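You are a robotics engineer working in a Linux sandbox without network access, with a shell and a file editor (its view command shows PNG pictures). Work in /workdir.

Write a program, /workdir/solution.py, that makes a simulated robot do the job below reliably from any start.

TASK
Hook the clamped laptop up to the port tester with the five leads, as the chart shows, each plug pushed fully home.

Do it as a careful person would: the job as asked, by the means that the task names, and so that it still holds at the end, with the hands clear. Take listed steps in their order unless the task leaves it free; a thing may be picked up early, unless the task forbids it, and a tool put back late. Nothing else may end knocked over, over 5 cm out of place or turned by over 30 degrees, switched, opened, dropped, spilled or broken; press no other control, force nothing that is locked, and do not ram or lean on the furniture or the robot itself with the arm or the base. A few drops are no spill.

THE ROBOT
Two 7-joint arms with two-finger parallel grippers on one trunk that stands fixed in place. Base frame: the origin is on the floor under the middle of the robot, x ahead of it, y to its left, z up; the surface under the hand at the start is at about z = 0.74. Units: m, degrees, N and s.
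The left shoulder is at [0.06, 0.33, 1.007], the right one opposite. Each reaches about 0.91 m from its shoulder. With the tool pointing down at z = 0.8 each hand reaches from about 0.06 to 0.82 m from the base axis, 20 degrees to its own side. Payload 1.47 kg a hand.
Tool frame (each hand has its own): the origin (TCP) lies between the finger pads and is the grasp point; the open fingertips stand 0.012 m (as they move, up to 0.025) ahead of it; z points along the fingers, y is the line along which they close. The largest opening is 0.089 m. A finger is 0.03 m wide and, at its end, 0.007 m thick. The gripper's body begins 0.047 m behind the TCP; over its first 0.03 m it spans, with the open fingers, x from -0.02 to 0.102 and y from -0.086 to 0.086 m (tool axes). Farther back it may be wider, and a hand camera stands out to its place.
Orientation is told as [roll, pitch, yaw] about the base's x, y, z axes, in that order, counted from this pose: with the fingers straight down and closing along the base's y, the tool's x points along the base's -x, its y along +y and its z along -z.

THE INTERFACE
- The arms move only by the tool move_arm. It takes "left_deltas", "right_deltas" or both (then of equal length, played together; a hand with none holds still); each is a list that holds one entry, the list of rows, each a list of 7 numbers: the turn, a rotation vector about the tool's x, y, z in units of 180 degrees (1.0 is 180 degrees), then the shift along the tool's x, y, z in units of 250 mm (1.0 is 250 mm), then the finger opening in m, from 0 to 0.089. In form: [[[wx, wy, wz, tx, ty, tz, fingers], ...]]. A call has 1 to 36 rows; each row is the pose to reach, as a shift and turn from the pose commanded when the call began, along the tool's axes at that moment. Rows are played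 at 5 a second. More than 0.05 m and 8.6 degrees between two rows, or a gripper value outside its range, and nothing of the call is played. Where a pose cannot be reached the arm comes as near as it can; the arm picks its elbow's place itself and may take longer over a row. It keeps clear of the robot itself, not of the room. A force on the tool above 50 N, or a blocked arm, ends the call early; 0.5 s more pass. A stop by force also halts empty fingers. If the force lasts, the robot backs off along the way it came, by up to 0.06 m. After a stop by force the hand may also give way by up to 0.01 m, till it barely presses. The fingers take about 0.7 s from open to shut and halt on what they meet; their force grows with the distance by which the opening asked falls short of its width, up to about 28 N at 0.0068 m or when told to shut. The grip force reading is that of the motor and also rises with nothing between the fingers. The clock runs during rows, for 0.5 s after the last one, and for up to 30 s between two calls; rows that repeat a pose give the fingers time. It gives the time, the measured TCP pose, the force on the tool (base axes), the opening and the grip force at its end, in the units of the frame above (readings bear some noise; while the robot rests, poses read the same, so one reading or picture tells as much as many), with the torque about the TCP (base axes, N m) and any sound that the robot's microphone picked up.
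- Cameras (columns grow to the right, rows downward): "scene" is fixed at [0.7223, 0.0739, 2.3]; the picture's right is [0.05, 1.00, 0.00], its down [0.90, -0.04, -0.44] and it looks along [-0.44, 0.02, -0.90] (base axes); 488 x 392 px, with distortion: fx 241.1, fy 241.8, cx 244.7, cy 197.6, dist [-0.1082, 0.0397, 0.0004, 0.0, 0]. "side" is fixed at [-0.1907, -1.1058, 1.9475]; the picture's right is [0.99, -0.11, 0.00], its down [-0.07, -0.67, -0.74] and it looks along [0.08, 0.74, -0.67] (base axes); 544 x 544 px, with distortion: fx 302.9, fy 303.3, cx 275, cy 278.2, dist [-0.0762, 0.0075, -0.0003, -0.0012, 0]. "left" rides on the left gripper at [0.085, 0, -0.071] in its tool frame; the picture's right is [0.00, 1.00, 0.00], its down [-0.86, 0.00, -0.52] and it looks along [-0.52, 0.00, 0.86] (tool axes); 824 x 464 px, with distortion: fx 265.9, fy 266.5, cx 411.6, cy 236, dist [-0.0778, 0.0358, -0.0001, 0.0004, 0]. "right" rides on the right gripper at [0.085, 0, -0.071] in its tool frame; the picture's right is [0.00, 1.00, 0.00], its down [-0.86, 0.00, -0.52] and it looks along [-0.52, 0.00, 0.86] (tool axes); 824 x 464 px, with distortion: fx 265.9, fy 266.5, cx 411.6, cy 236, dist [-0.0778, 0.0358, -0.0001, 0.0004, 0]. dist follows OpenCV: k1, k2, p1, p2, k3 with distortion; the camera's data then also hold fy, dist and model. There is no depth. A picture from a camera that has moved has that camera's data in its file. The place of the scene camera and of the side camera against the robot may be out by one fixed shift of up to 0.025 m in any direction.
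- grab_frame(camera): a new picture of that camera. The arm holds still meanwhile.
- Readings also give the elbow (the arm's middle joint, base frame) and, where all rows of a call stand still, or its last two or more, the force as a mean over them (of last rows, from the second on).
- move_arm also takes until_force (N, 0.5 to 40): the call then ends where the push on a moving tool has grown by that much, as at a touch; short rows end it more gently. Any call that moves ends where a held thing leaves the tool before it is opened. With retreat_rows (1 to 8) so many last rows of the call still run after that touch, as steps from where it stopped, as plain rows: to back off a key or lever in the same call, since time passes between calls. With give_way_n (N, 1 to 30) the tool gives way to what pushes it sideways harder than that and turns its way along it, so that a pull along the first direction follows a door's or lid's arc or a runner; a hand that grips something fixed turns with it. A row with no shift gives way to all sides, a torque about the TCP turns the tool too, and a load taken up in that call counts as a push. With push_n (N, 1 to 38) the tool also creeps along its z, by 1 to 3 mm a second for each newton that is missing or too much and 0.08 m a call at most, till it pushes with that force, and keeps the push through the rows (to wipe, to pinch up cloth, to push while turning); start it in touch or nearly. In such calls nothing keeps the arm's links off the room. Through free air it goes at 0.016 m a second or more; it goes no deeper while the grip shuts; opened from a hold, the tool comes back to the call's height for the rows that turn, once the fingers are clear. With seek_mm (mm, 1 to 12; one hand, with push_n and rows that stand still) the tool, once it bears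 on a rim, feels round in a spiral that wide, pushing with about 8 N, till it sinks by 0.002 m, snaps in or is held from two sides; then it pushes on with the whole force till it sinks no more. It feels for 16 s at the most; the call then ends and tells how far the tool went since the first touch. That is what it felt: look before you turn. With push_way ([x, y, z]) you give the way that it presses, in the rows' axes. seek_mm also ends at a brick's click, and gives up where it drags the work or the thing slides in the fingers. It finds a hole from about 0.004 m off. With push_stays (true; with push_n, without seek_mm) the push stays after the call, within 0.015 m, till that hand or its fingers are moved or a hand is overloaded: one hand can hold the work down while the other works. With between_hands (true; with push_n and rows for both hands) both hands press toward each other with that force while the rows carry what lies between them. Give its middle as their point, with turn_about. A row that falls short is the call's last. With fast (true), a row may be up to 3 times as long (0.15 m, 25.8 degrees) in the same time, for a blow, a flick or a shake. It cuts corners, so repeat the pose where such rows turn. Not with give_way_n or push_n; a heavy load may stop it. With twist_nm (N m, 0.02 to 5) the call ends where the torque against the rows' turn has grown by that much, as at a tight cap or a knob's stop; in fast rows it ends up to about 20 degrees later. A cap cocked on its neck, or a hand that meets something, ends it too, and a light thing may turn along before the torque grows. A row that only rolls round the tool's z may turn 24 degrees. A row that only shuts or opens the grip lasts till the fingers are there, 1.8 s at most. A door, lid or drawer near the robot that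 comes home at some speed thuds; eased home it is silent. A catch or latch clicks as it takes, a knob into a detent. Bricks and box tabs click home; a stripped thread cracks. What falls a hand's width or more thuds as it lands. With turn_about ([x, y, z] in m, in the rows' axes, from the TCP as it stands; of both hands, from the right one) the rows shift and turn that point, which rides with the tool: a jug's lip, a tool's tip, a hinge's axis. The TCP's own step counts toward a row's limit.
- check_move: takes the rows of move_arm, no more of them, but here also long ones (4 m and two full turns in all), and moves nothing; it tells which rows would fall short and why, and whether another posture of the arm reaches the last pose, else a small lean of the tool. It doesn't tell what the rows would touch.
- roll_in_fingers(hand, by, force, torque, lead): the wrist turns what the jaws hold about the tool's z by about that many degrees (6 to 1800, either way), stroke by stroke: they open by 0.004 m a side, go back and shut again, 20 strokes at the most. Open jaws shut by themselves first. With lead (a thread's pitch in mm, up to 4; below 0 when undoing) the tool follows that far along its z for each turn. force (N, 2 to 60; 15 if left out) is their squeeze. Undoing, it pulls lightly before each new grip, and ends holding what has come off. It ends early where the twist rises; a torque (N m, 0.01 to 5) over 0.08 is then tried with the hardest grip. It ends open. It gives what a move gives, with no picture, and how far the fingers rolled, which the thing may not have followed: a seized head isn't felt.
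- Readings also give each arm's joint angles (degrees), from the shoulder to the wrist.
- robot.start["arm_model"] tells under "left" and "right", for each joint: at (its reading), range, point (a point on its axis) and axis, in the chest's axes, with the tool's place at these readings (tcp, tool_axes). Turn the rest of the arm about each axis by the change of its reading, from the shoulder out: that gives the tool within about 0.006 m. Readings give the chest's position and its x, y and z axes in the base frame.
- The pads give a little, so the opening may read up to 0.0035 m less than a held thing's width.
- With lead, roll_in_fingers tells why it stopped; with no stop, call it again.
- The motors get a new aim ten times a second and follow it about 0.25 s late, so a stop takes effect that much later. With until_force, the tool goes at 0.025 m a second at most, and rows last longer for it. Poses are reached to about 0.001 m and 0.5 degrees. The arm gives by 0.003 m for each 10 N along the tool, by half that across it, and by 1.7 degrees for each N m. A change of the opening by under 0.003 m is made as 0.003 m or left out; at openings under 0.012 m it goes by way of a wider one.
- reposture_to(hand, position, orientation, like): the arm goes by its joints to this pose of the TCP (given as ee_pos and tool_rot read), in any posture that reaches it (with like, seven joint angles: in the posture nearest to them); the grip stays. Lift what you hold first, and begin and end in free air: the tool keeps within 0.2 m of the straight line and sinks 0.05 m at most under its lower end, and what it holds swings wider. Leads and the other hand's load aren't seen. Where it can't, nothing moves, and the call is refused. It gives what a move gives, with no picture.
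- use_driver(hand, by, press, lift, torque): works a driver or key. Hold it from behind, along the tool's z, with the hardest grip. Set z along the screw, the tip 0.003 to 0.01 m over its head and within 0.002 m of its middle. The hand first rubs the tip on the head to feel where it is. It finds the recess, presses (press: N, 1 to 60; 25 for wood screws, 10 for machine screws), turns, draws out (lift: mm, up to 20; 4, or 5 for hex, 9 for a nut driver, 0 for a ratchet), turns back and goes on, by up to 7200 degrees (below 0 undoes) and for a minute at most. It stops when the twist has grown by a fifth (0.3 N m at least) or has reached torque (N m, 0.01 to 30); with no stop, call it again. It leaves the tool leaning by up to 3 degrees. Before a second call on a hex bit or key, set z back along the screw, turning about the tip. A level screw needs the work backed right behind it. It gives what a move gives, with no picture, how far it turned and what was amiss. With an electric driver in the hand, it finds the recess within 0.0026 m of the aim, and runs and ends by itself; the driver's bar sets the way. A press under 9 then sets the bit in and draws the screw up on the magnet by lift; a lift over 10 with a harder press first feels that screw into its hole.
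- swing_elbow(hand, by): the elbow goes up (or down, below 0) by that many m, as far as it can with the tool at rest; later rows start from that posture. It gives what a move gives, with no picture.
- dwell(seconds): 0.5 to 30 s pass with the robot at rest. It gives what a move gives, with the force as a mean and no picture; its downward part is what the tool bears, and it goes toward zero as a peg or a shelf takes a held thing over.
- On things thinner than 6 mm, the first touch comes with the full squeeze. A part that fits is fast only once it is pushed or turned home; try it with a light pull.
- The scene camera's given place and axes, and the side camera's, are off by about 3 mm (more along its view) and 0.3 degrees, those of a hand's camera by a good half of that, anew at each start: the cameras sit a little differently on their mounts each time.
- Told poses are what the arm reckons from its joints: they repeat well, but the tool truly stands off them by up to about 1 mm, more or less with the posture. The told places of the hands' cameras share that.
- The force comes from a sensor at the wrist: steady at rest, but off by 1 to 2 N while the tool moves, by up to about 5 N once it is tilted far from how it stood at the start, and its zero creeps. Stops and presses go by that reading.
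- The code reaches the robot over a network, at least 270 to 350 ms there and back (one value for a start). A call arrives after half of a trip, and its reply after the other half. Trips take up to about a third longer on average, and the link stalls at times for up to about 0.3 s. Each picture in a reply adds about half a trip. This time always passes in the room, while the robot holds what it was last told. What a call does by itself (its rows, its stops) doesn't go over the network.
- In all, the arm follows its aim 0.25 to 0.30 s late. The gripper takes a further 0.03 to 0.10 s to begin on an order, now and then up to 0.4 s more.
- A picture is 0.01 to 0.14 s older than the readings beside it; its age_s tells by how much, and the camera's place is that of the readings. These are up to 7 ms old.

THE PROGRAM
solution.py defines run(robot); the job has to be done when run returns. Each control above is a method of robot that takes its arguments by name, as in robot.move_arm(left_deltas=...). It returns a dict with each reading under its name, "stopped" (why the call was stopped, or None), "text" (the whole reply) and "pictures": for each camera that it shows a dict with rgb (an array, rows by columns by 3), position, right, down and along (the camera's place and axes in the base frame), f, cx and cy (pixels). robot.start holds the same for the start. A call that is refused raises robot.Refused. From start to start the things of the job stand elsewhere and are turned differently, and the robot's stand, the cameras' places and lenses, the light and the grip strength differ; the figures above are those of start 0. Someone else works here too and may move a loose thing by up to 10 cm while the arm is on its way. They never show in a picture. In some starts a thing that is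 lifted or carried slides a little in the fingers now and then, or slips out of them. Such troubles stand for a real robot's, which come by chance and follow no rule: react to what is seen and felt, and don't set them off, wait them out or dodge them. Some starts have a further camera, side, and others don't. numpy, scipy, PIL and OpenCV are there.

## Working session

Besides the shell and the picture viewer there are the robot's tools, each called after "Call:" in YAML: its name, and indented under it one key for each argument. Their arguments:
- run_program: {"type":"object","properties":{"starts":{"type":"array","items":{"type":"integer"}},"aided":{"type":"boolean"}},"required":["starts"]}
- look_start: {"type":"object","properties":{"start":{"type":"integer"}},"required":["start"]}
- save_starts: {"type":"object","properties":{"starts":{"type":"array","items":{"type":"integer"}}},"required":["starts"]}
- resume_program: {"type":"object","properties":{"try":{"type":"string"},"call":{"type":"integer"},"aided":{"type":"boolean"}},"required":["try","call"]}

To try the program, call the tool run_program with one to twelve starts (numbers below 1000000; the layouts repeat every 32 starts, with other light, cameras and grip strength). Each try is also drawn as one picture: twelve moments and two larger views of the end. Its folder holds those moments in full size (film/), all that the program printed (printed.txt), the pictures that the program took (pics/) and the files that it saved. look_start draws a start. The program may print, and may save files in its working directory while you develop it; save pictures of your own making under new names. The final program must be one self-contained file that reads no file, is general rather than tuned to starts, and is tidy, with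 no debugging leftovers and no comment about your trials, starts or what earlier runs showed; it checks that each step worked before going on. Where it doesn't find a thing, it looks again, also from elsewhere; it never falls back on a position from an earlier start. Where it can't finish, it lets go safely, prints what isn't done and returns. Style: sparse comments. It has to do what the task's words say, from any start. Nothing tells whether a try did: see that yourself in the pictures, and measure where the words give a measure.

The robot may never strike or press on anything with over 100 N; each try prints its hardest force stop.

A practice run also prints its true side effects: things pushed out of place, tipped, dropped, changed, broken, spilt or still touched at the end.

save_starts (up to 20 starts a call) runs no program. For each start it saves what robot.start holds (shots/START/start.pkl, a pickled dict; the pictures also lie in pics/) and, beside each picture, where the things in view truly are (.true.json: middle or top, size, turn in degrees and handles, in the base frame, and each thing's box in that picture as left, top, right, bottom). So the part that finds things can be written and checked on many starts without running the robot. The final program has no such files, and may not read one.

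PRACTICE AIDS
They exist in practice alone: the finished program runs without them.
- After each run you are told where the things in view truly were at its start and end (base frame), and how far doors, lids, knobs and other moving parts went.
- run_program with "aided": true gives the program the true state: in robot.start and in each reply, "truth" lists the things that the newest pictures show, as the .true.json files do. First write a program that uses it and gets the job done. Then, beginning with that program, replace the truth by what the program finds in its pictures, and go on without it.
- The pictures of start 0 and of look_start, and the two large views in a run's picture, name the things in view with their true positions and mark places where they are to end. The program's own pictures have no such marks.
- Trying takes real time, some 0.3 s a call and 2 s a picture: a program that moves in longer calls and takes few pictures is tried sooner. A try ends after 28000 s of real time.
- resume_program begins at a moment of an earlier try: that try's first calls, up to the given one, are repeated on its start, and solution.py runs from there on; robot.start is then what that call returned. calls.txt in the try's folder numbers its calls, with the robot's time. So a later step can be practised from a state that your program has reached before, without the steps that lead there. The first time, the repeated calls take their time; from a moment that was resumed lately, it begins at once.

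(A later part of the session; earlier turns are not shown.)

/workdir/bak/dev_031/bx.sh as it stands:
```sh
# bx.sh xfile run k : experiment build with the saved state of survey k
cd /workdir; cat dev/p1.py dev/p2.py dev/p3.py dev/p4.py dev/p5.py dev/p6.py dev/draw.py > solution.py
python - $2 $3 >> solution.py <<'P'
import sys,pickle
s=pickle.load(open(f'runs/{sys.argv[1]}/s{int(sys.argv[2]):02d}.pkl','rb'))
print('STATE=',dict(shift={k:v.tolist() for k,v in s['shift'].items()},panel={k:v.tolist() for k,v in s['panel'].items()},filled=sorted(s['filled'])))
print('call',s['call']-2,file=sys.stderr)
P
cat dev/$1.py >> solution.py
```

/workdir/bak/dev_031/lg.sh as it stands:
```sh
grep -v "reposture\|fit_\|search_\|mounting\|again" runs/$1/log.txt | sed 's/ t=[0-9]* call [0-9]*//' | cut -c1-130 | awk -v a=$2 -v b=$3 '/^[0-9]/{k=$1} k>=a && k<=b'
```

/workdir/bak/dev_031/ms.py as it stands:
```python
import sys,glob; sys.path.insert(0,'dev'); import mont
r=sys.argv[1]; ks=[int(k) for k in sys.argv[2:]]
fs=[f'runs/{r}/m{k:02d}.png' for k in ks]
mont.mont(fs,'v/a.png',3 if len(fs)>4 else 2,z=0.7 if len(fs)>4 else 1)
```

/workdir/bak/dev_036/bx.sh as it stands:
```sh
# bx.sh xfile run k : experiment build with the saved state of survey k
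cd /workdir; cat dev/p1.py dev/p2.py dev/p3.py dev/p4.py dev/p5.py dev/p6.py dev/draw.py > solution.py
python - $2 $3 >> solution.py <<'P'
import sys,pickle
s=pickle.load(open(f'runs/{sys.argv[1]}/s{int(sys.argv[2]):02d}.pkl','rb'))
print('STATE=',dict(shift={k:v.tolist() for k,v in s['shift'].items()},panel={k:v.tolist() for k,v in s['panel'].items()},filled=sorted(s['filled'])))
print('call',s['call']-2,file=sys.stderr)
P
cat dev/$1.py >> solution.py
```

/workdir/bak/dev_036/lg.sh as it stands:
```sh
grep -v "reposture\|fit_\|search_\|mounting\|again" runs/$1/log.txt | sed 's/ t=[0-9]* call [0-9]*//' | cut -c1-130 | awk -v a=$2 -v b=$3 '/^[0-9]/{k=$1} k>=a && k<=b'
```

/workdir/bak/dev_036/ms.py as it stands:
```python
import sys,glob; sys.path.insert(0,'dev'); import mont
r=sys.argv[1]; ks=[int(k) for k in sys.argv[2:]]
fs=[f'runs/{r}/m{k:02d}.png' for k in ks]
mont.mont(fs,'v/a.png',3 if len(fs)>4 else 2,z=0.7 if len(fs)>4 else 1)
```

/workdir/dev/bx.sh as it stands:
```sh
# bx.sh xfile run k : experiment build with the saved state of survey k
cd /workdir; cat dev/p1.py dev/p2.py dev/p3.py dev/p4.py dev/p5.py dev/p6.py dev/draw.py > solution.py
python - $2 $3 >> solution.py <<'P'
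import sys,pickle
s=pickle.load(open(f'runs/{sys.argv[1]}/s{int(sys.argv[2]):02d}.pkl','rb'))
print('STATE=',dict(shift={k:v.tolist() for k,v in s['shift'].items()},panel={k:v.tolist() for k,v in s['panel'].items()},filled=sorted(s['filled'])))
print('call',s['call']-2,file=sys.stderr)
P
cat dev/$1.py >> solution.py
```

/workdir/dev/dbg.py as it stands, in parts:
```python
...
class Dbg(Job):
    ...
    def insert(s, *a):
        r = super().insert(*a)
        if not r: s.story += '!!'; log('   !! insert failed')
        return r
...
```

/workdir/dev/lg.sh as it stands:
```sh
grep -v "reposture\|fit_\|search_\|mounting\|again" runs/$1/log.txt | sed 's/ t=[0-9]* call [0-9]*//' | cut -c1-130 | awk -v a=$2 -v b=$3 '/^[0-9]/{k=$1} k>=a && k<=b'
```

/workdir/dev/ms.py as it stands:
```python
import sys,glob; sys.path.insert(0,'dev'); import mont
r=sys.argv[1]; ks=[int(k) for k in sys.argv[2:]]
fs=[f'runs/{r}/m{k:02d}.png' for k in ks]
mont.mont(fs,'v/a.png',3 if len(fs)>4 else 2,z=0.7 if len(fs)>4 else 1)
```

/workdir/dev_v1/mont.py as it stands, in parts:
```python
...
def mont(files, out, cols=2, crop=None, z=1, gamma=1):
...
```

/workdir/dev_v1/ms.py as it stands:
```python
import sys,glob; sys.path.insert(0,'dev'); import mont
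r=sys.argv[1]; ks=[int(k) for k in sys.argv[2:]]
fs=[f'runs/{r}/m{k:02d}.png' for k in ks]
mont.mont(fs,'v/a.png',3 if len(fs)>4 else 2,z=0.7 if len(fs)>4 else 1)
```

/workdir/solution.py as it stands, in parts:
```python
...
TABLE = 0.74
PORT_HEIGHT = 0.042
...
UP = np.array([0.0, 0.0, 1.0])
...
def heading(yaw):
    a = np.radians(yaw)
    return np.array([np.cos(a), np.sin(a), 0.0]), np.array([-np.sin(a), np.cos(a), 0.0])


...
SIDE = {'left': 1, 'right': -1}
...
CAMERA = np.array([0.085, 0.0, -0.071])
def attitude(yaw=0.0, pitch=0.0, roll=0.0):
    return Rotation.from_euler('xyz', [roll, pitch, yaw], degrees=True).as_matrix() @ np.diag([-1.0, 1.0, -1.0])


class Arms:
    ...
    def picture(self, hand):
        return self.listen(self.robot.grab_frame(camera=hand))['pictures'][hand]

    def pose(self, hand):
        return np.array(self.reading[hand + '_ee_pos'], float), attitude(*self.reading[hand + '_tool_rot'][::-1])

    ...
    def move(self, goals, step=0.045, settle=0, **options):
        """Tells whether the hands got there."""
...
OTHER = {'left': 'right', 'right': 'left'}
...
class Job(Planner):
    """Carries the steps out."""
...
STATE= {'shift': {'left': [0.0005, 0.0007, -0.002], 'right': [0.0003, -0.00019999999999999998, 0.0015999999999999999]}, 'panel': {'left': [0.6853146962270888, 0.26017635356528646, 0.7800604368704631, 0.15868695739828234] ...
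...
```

```bash
cd /workdir && python - <<'E'
import sys,glob; sys.path.insert(0,'dev'); import mont
r=sorted(glob.glob('runs/0*'))[-1]
fs=sorted(glob.glob(r+'/pics/*_right.png'))
mont.mont([fs[i] for i in (-5,-3,-2,-1)],'v/a.png',2,z=0.9)
E
```

```text
(no output)
```

View /workdir/v/a.png

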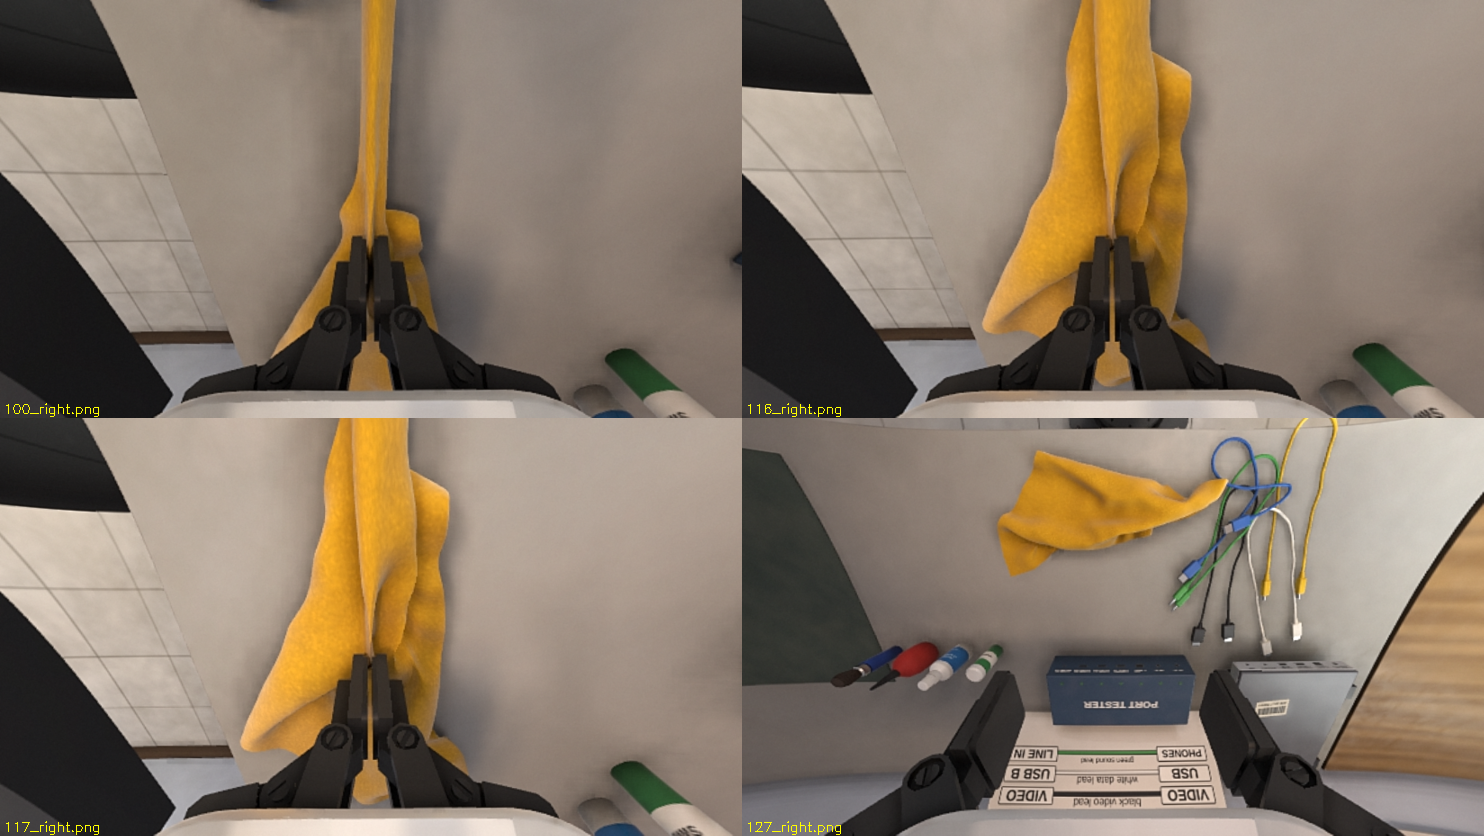

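```bash
cd /workdir && sh dev/lg.sh 038_start103 0 17; python - <<'E'
import sys,glob; sys.path.insert(0,'dev'); import mont
fs=[f'runs/038_start135/m{k:02d}.png' for k in (20,21,22)]+[f'runs/038_start103/m{k:02d}.png' for k in (0,1,2,3,4,5,16,17,18)]
mont.mont(fs,'v/a.png',3,z=0.7)
E
```

```text
0 LIFT video c-0.0 right 0.0 (0.07 0.04 20) via (0.20 -0.05 0) tail (0.27 0.02 0)
   push 26 [-4.763  0.504 -1.1  ] None
   push 33 [5.1 0.3 0.2] snap
1 drag sound c1.9 left (0.32 -0.06 44)>(0.39 -0.04 44)
2 drag video c2.0 right (0.23 -0.15 -84)>(0.26 -0.32 -91)
  !! survey 3 misses ['sound']
3 drag video c1.9 right (0.24 -0.24 -10)>(0.20 -0.30 -41)
  !! survey 4 misses ['sound']
4 plug_in video c0.5 (0.25 -0.28 167) left 
  !! survey 5 misses ['sound']
5 drag data c2.5 left (0.18 0.04 28)>(0.35 -0.14 28)
  !! survey 6 misses ['sound']
6 drag data c2.8 left (0.26 0.00 45)>(0.30 -0.08 60)
  !! survey 7 misses ['sound']
7 drag data c1.9 left (0.27 -0.08 33)>(0.27 -0.15 65)
  !! survey 8 misses ['sound']
8 plug_in data c0.3 (0.24 -0.10 45) right 
  !! survey 9 misses ['sound']
9 plug_in data c0.3 (0.25 -0.03 89) left 
  !! survey 10 misses ['sound']
10 plug_in power c0.2 (0.14 0.16 9) left 
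11 plug_in power c0.2 (0.17 0.01 -64) right 
  !! survey 12 misses ['sound']
12 drag network c1.5 right (0.11 -0.33 24)>(0.23 -0.34 8)
  !! survey 13 misses ['sound']
13 drag network c1.1 right (0.10 -0.36 24)>(0.14 -0.38 24)
  !! survey 14 misses ['sound']
14 relay network c1.8 (0.15 -0.30 27) ('right', 0, -15)  >(0.20 -0.03 35)
  !! survey 15 misses ['sound']
15 plug_in network c0.2 (0.06 -0.35 -23) right 
  !! survey 16 misses ['sound']
16 plug_in network c0.3 (0.20 -0.03 75) left 
  !! survey 17 misses ['sound']
  !! survey 18 misses ['sound']
  !! survey 19 misses ['sound']
  !! survey 20 misses ['sound']
  !! survey 21 misses ['sound']
  !! unseated {('video', 'right')}
  !! survey 22 misses ['sound']
```

View /workdir/v/a.png

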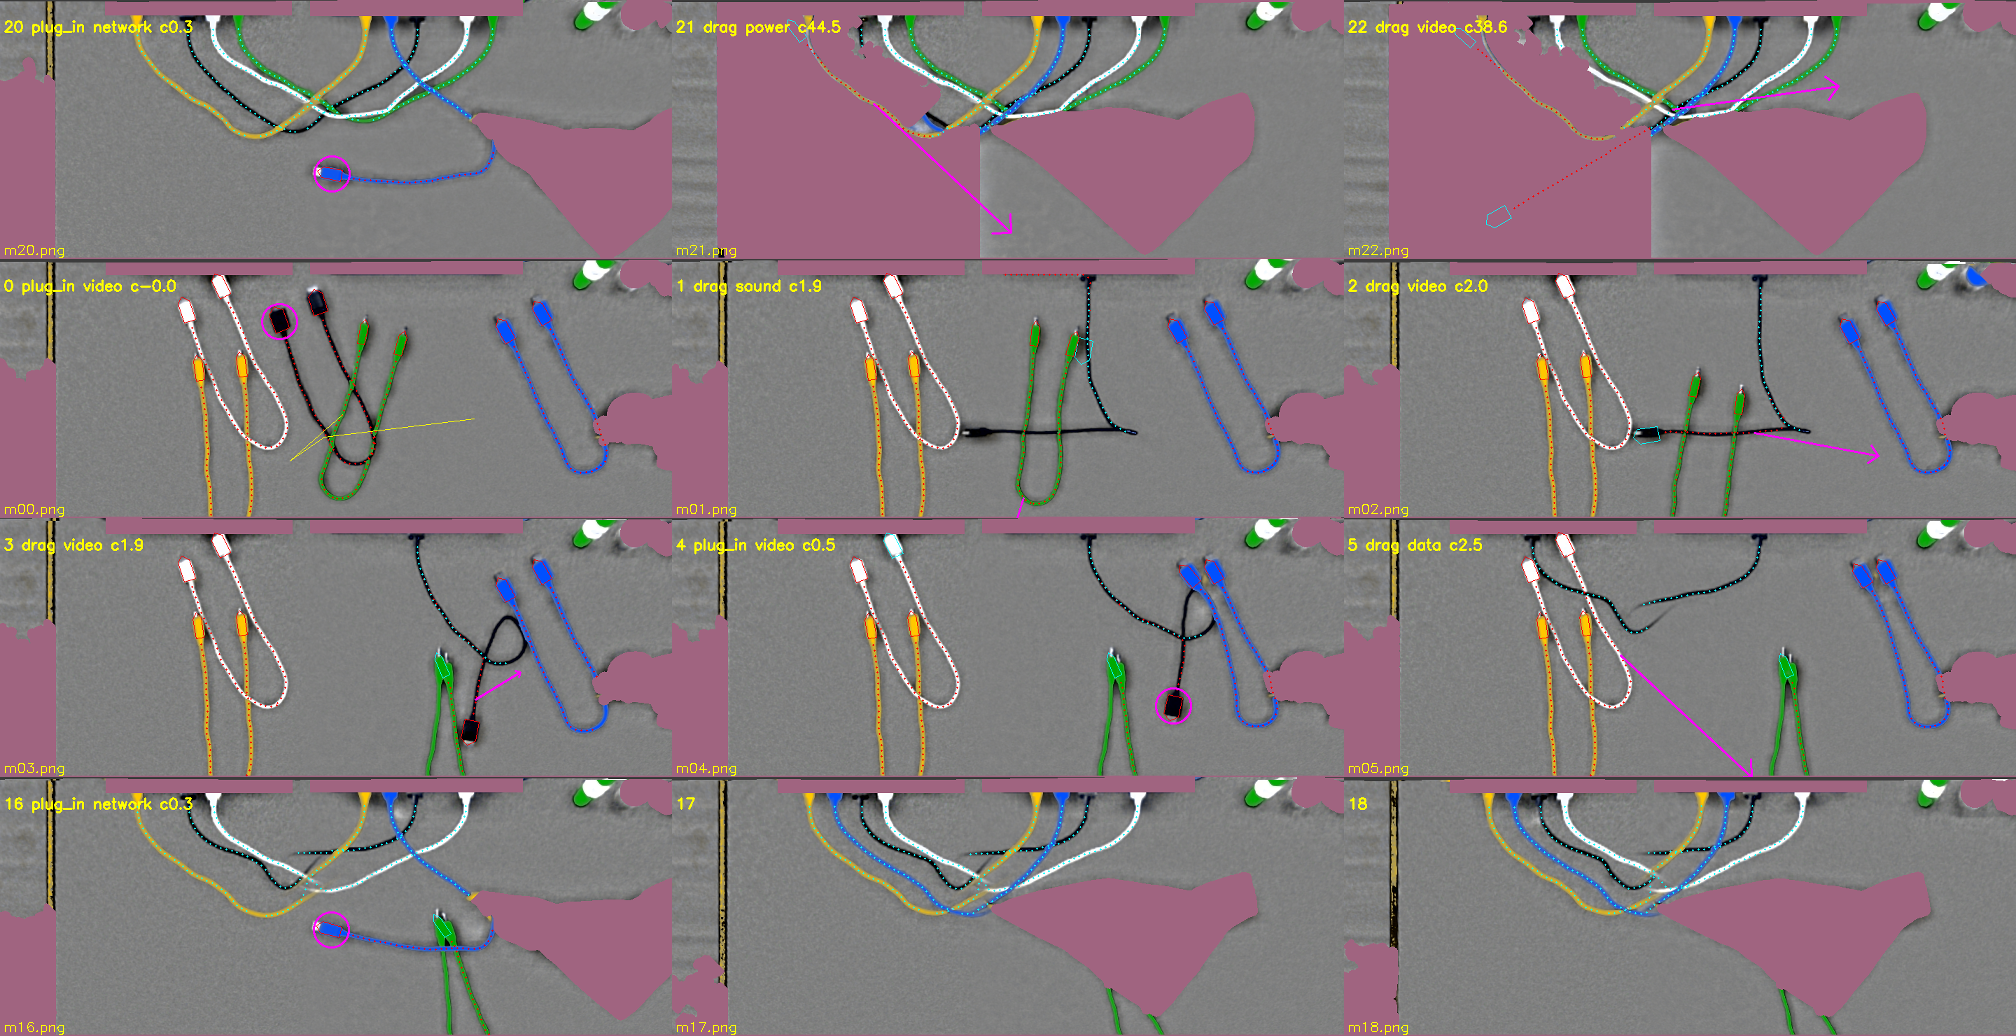

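```bash
cd /workdir && grep -v "reposture\|search_\|mounting\|again\|fit_panel" runs/038_start132/log.txt | cut -c1-140 | awk '/^[0-9]/{k=$1} k>=11 && k<=26'; echo; grep -v "reposture\|search_\|mounting\|again\|fit_panel" runs/038_start110/log.txt | cut -c1-140 | awk '/^[0-9]/{k=$1} k<=12'; python dev/ms.py 038_start132 12 13 14 18 20 21 23 24 25
```

```text
11 t=329 call 158 drag network c2.3 right (0.10 -0.27 -7)>(0.18 -0.27 -7)
12 t=355 call 170 LIFT network c0.2 right 0.0 (0.14 -0.27 -7) via (0.21 -0.27 0) tail (0.27 0.02 0)
    fit_plug 0.77 
13 t=416 call 190 plug_in network c0.3 (0.27 0.01 89) left 
    fit_plug 0.81 
   push 26 [-5.801  0.145 -0.6  ] None
   !! insert failed
   lower rest 0.0040
14 t=478 call 213 drag network c1.1 right (0.26 -0.03 51)>(0.30 -0.06 51)
   lower rest 0.0033
15 t=493 call 221 drag network c2.7 right (0.30 -0.06 45)>(0.19 -0.02 32)
16 t=520 call 233 drag network c1.3 left (0.21 -0.03 58)>(0.29 -0.14 58)
17 t=543 call 244 drag network c2.0 left (0.28 -0.15 66)>(0.28 -0.25 80)
18 t=566 call 255 plug_in network c0.5 (0.26 -0.18 87) left 
    fit_plug 0.85 
  !! reach 261 left hand out of reach, approached as far as the arm can: row 4 (row 4: the arm is stretched; short by 0.016 m and 0.0 degree
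   push 26 [-11.701  -0.155   1.1  ] None
  !! stopped stopped in row 3 (left hand): the force on the tool passed its limit at 50 N (the readings are from after the  call 269
   !! insert failed
   lower rest 0.0051
19 t=630 call 279 drag network c1.4 right (0.29 -0.04 35)>(0.30 -0.08 49)
20 t=649 call 290 plug_in network c0.3 (0.25 -0.03 41) left 
    fit_plug 0.76 
   push 26 [-10.001  -0.155   2.1  ] None
   !! insert failed
   lower rest 0.0021
21 t=701 call 313 plug_in network c0.3 (0.23 0.03 48) left 
    fit_plug 0.75 
   push 26 [-9.701  0.145  3.   ] None
   !! insert failed
   lower rest 0.0032
22 t=762 call 336 drag network c4.8 right (0.29 -0.04 37)>(0.29 -0.07 54)
23 t=786 call 348 drag network c1.7 left (0.31 -0.08 45)>(0.30 -0.14 70)
24 t=808 call 359 plug_in network c0.4 (0.26 -0.07 57) left 
    fit_plug 0.57 
   push 26 [-11.601  -0.555   0.2  ] None
   !! insert failed
   lower rest 0.0021
25 t=856 call 382 plug_in network c0.3 (0.23 0.01 32) left 
    fit_plug 0.61 
   push 26 [-6.501  0.145 -2.3  ] None
26 t=895 call 399 drag sound c1.1 right (0.15 -0.21 38)>(0.12 -0.19 38)

0 t=21 call 11 drag video c1.3 right (0.06 -0.03 20)>(0.13 -0.07 27)
1 t=45 call 22 plug_in video c0.1 (0.07 -0.06 20) right 
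    fit_plug 0.88 
   push 26 [-5.754  0.08  -7.1  ] None
  !! stopped stopped in row 4 (right hand): the held thing left the tool; the commanded pose is now the measured one call 35
   !! insert failed
2 t=89 call 40 drag video c1.5 right (0.17 -0.13 -10)>(0.38 -0.08 -17)
  !! survey 3 misses ['video']
3 t=118 call 51 relay video c3.0 (0.19 -0.02 -1) ('right', 0, -15)  >(0.23 0.00 -35)
    fit_plug 0.91 
4 t=145 call 66 drag video c2.1 right (0.28 -0.12 -39)>(0.27 -0.01 -82)
5 t=169 call 77 drag video c1.5 right (0.27 -0.02 -37)>(0.30 -0.00 -37)
6 t=191 call 88 plug_in video c0.3 (0.22 -0.00 -41) left 
    fit_plug 0.78 
7 t=222 call 102 drag video c1.1 right (0.24 -0.03 -90)>(0.25 0.01 -90)
8 t=248 call 114 drag video c1.1 left (0.24 0.02 89)>(0.24 0.05 89)
9 t=270 call 125 drag video c1.1 right (0.24 0.04 -85)>(0.24 0.07 -85)
10 t=295 call 137 plug_in video c0.3 (0.24 0.02 -85) right 
    fit_plug 0.89 
   push 26 [-3.854  0.78  -0.8  ] None
   push 33 [7.8 1.2 0.2] None
   !! insert failed
   lower rest 0.0091
11 t=348 call 162 drag video c1.1 right (0.23 -0.00 -73)>(0.25 0.02 -73)
12 t=368 call 173 plug_in video c0.2 (0.22 -0.04 -71) right 
    fit_plug 0.88 
   push 26 [-5.754  0.78  -0.5  ] None
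```

View /workdir/v/a.png

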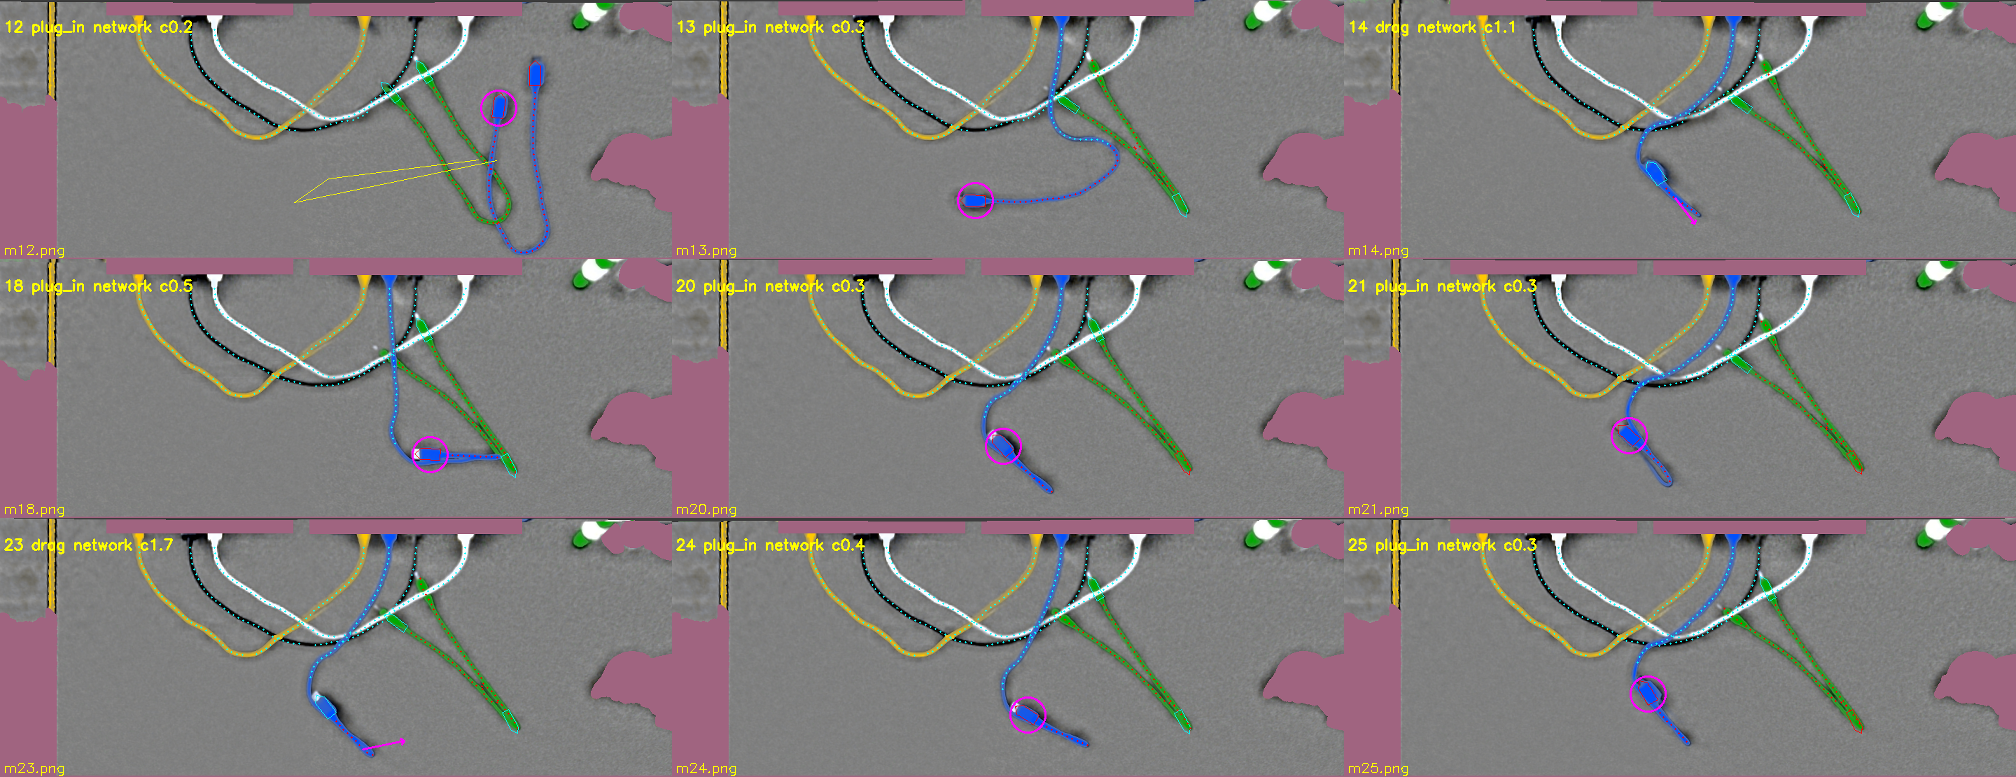

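```bash
cd /workdir && sed -n 190,208p runs/038_start132/calls.txt | tr '\n' ';'; echo; sed -n 23,37p runs/038_start110/calls.txt | tr '\n' ';'; cat > dev/x15.py <<'E'

np.set_printoptions(precision=3,suppress=True,linewidth=200)
def restore(robot,s):
    j=Job(robot); j.shift={k:np.array(v) for k,v in s['shift'].items()}; j.panel={k:np.array(v) for k,v in s['panel'].items()}; j.filled=set(map(tuple,s['filled'])); return j
def side(j,hand,name):
    a=j.arms; o=OTHER[hand]; s=SIDE[hand]
    port=np.r_[j.port(name,hand),TABLE+PORT_HEIGHT]
    turn=attitude(-75*SIDE[o],-40)
    eye=port+[-0.06,-0.15*s,0.07]
    print(a.move({o:(eye-turn@CAMERA+0.1*UP,turn)},settle=1))
def run(robot):
    j=restore(robot,STATE); a=j.arms; hand,name=WHO; a.opening[hand]=0
    home=np.r_[j.port(name,hand),TABLE+PORT_HEIGHT]
    r=robot.dwell(seconds=0.5); print((a.pose(hand)[0]-home)*1000,r[hand+'_force'],r[hand+'_moment'],r[hand+'_opening'],r[hand+'_tool_rot'])
    a.picture(hand)
    o=OTHER[hand]; turn=attitude(-80*SIDE[o]*-1*-1,0)
    turn=attitude(70*SIDE[o],0) if False else attitude(0,0,0)
    roll=Rotation.from_euler('x',-45*SIDE[o],degrees=True).as_matrix()
    turn=roll@attitude(0,-10)
    eye=home+[-0.075,-0.15*SIDE[hand],0.10]
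    print(a.move({o:(eye-turn@CAMERA,turn)},settle=1,step=0.03)); a.picture(o)
E
sh dev/bx.sh x15 038_start132 13; echo "WHO='left','network'" >> solution.py
```

```text
190 416.7 s grab_frame;191 421.9 s move_arm;192 422.1 s grab_frame;193 423.6 s move_arm;194 425.9 s move_arm;195 427.1 s move_arm;196 428.8 s move_arm;197 432.0 s move_arm;198 434.1 s move_arm;199 437.8 s move_arm;200 442.6 s move_arm;201 443.9 s move_arm;202 461.3 s move_arm;203 463.2 s move_arm;204 464.9 s move_arm;205 466.8 s move_arm;206 468.6 s move_arm;207 470.0 s move_arm;208 472.2 s move_arm;
23 52.9 s move_arm;24 53.3 s grab_frame;25 54.9 s move_arm;26 57.2 s move_arm;27 58.6 s move_arm;28 60.4 s move_arm;29 62.1 s move_arm;30 65.9 s move_arm;31 70.8 s move_arm;32 72.1 s move_arm;33 78.8 s move_arm;34 80.6 s move_arm;35 82.4 s move_arm;36 84.0 s move_arm;37 85.1 s move_arm;call 188
```

Call:
resume_program:
  try: "038_start132"
  call: 200

```text
start 132: the program ran to its end; ended at 451 s after 4 calls; force stops 0; side effects: network lead b is still touched; picture: runs/042_start132/film.png
truly, at the start (base frame, m): power lead middle [0.298, -0.005, 0.741]; power plug middle [0.433, 0.019, 0.746], turned -92.0 degrees; power plug middle [0.431, -0.039, 0.746], turned -92.0 degrees; network lead middle [0.438, -0.336, 0.744]; network plug middle [0.577, -0.317, 0.747], turned -92.0 degrees; network plug middle [0.571, -0.374, 0.747], turned -92.0 degrees; video lead middle [0.383, 0.006, 0.745]; video plug middle [0.518, -0.008, 0.746], turned -112.0 degrees; video plug middle [0.497, -0.062, 0.746], turned -112.0 degrees; data lead middle [0.479, 0.095, 0.743]; data plug middle [0.6, 0.159, 0.745], turned -75.0 degrees; data plug middle [0.615, 0.103, 0.745],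 turned -75.0 degrees; sound lead middle [0.421, -0.26, 0.744]; sound plug middle [0.52, -0.163, 0.745], turned -54.0 degrees; sound plug middle [0.554, -0.21, 0.745], turned -58.0 degrees; swab tube middle [0.625, -0.437, 0.784], turned -90.0 degrees
truly, at the end (base frame, m): power lead middle [0.52, 0.029, 0.76]; power plug middle [0.621, 0.192, 0.782], turned -90.0 degrees; power plug middle [0.621, -0.134, 0.782], turned -90.0 degrees; network lead middle [0.519, -0.001, 0.771]; network plug middle [0.622, -0.167, 0.782], turned -90.0 degrees; network plug middle [0.618, 0.159, 0.781], turned 90.0 degrees; video lead middle [0.519, -0.038, 0.758]; video plug middle [0.62, 0.126, 0.782], turned -90.0 degrees; video plug middle [0.62, -0.2, 0.782], turned -90.0 degrees; data lead middle [0.53, -0.086, 0.764]; data plug middle [0.621, 0.093, 0.782], turned -90.0 degrees; data plug middle [0.62, -0.266, 0.782], turned -90.0 degrees; sound lead middle [0.435, -0.271, 0.756]; sound plug middle [0.515, -0.16, 0.745], turned 152.0 degrees; sound plug middle [0.555, -0.21, 0.745], turned 68.0 degrees; hookup chart middle [0.861, -0.244, 0.873], turned -89.0 degrees
[-32.678   0.02   21.4  ] [-3.0, -0.5, -2.4] [-0.07, 0.14, -0.01] 0.016 [0.3, -14.5, 0.0]
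True
```

```bash
cd /workdir && cat > dev/last.py <<'E'
import sys,glob; sys.path.insert(0,'dev'); import mont
r=sorted(glob.glob('runs/0*'))[-1]; n=int(sys.argv[1])
fs=sorted(glob.glob(r+'/pics/*.png'),key=lambda f:int(f.split('/')[-1].split('_')[0]))[-n:]
mont.mont(fs,'v/a.png',2,z=float(sys.argv[2]) if len(sys.argv)>2 else 1)
E
python dev/last.py 2
```

```text
(no output)
```

View /workdir/v/a.png

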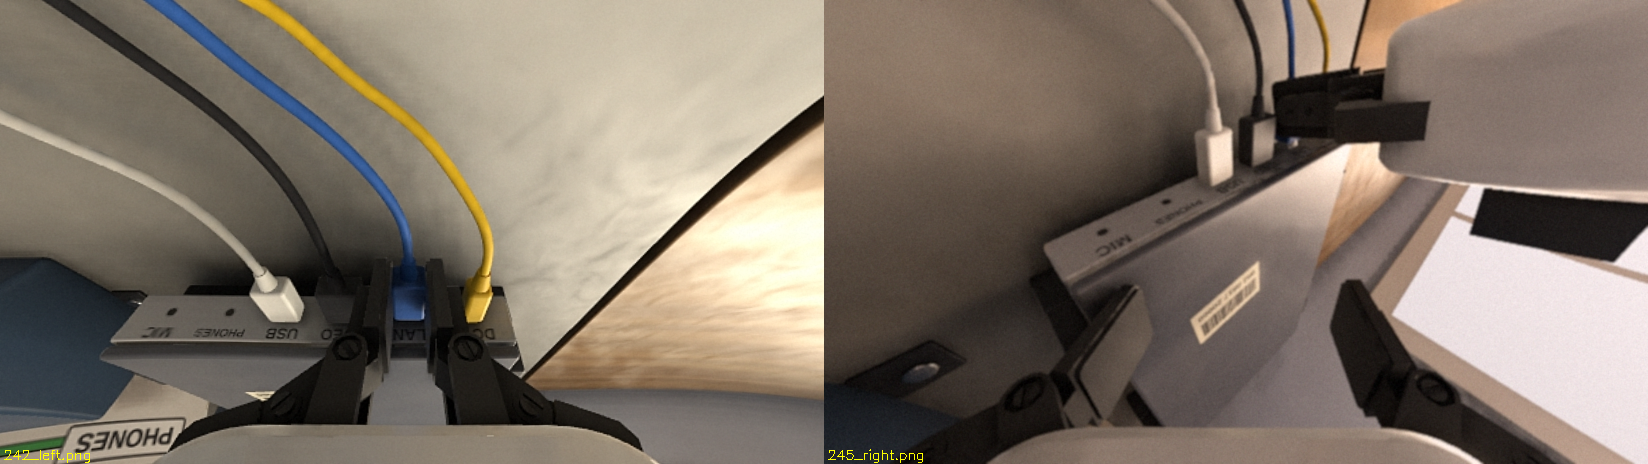

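```bash
cd /workdir && cat > dev/x16.py <<'E'

np.set_printoptions(precision=3,suppress=True,linewidth=200)
def restore(robot,s):
    j=Job(robot); j.shift={k:np.array(v) for k,v in s['shift'].items()}; j.panel={k:np.array(v) for k,v in s['panel'].items()}; j.filled=set(map(tuple,s['filled'])); return j
def run(robot):
    j=restore(robot,STATE); a=j.arms; hand,name=WHO; a.opening[hand]=0
    p,turn=a.pose(hand); ahead=heading(j.panel[hand][3])[0]
    for k in range(1,15):
        a.move({hand:(p+0.001*k*ahead,turn)},step=0.0016,settle=2)
        r=a.reading; print(k,(a.pose(hand)[0]-p)*1000,r[hand+'_force'],r[hand+'_moment'],r[hand+'_tool_rot'],r.get('heard'))
        if r.get('heard') or abs(r[hand+'_force'][0])>40: break
E
sh dev/bx.sh x16 038_start132 13; echo "WHO='left','network'" >> solution.py
```

```text
call 188
```

Call:
resume_program:
  try: "038_start132"
  call: 200

```text
start 132: the program ran to its end; ended at 451 s after 5 calls; force stops 0; side effects: network lead b is still touched; picture: runs/043_start132/film.png
truly, at the start (base frame, m): power lead middle [0.298, -0.005, 0.741]; power plug middle [0.433, 0.019, 0.746], turned -92.0 degrees; power plug middle [0.431, -0.039, 0.746], turned -92.0 degrees; network lead middle [0.438, -0.336, 0.744]; network plug middle [0.577, -0.317, 0.747], turned -92.0 degrees; network plug middle [0.571, -0.374, 0.747], turned -92.0 degrees; video lead middle [0.383, 0.006, 0.745]; video plug middle [0.518, -0.008, 0.746], turned -112.0 degrees; video plug middle [0.497, -0.062, 0.746], turned -112.0 degrees; data lead middle [0.479, 0.095, 0.743]; data plug middle [0.6, 0.159, 0.745], turned -75.0 degrees; data plug middle [0.615, 0.103, 0.745], turned -75.0 degrees; sound lead middle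 [0.421, -0.26, 0.744]; sound plug middle [0.52, -0.163, 0.745], turned -54.0 degrees; sound plug middle [0.554, -0.21, 0.745], turned -58.0 degrees; swab tube middle [0.625, -0.437, 0.784], turned -90.0 degrees
truly, at the end (base frame, m): power lead middle [0.52, 0.029, 0.76]; power plug middle [0.621, 0.192, 0.782], turned -90.0 degrees; power plug middle [0.621, -0.134, 0.782], turned -90.0 degrees; network lead middle [0.521, -0.001, 0.771]; network plug middle [0.622, -0.167, 0.782], turned -90.0 degrees; network plug middle [0.622, 0.159, 0.781], turned 90.0 degrees; video lead middle [0.519, -0.038, 0.758]; video plug middle [0.62, 0.126, 0.782], turned -90.0 degrees; video plug middle [0.62, -0.2, 0.782], turned -90.0 degrees; data lead middle [0.53, -0.086, 0.764]; data plug middle [0.621, 0.093, 0.782], turned -90.0 degrees; data plug middle [0.62, -0.266, 0.782], turned -90.0 degrees; sound lead middle [0.435, -0.271, 0.756]; sound plug middle [0.515, -0.16, 0.745], turned 152.0 degrees; sound plug middle [0.555, -0.21, 0.745], turned 68.0 degrees; screen cloth middle [0.425, -0.575, 0.756], its own corners [[0.397, -0.458, 0.741], [0.428, -0.552, 0.741], [0.514, -0.7, 0.743], [0.359, -0.548, 0.742]], 28% lying open
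1 [-0.2  0.1 -0.1] [-4.4, 0.1, -0.9] [-0.06, 0.12, 0.01] [0.3, -14.5, 0.0] None
2 [-0.1  0.   0. ] [-9.5, 1.9, 1.2] [-0.04, 0.13, 0.07] [0.4, -14.3, 0.0] None
3 [ 0.1 -0.1  0.2] [-15.2, 3.5, 4.9] [0.04, 0.13, 0.13] [0.2, -13.9, 0.2] None
4 [0.8 0.2 0.1] [-24.9, 5.6, 9.0] [0.09, 0.27, 0.11] [0.5, -13.8, -0.2] None
5 [ 4.8 -0.1 -0.3] [-22.7, 5.2, 7.7] [0.13, 0.29, 0.2] [0.3, -14.2, 0.1] snap
```

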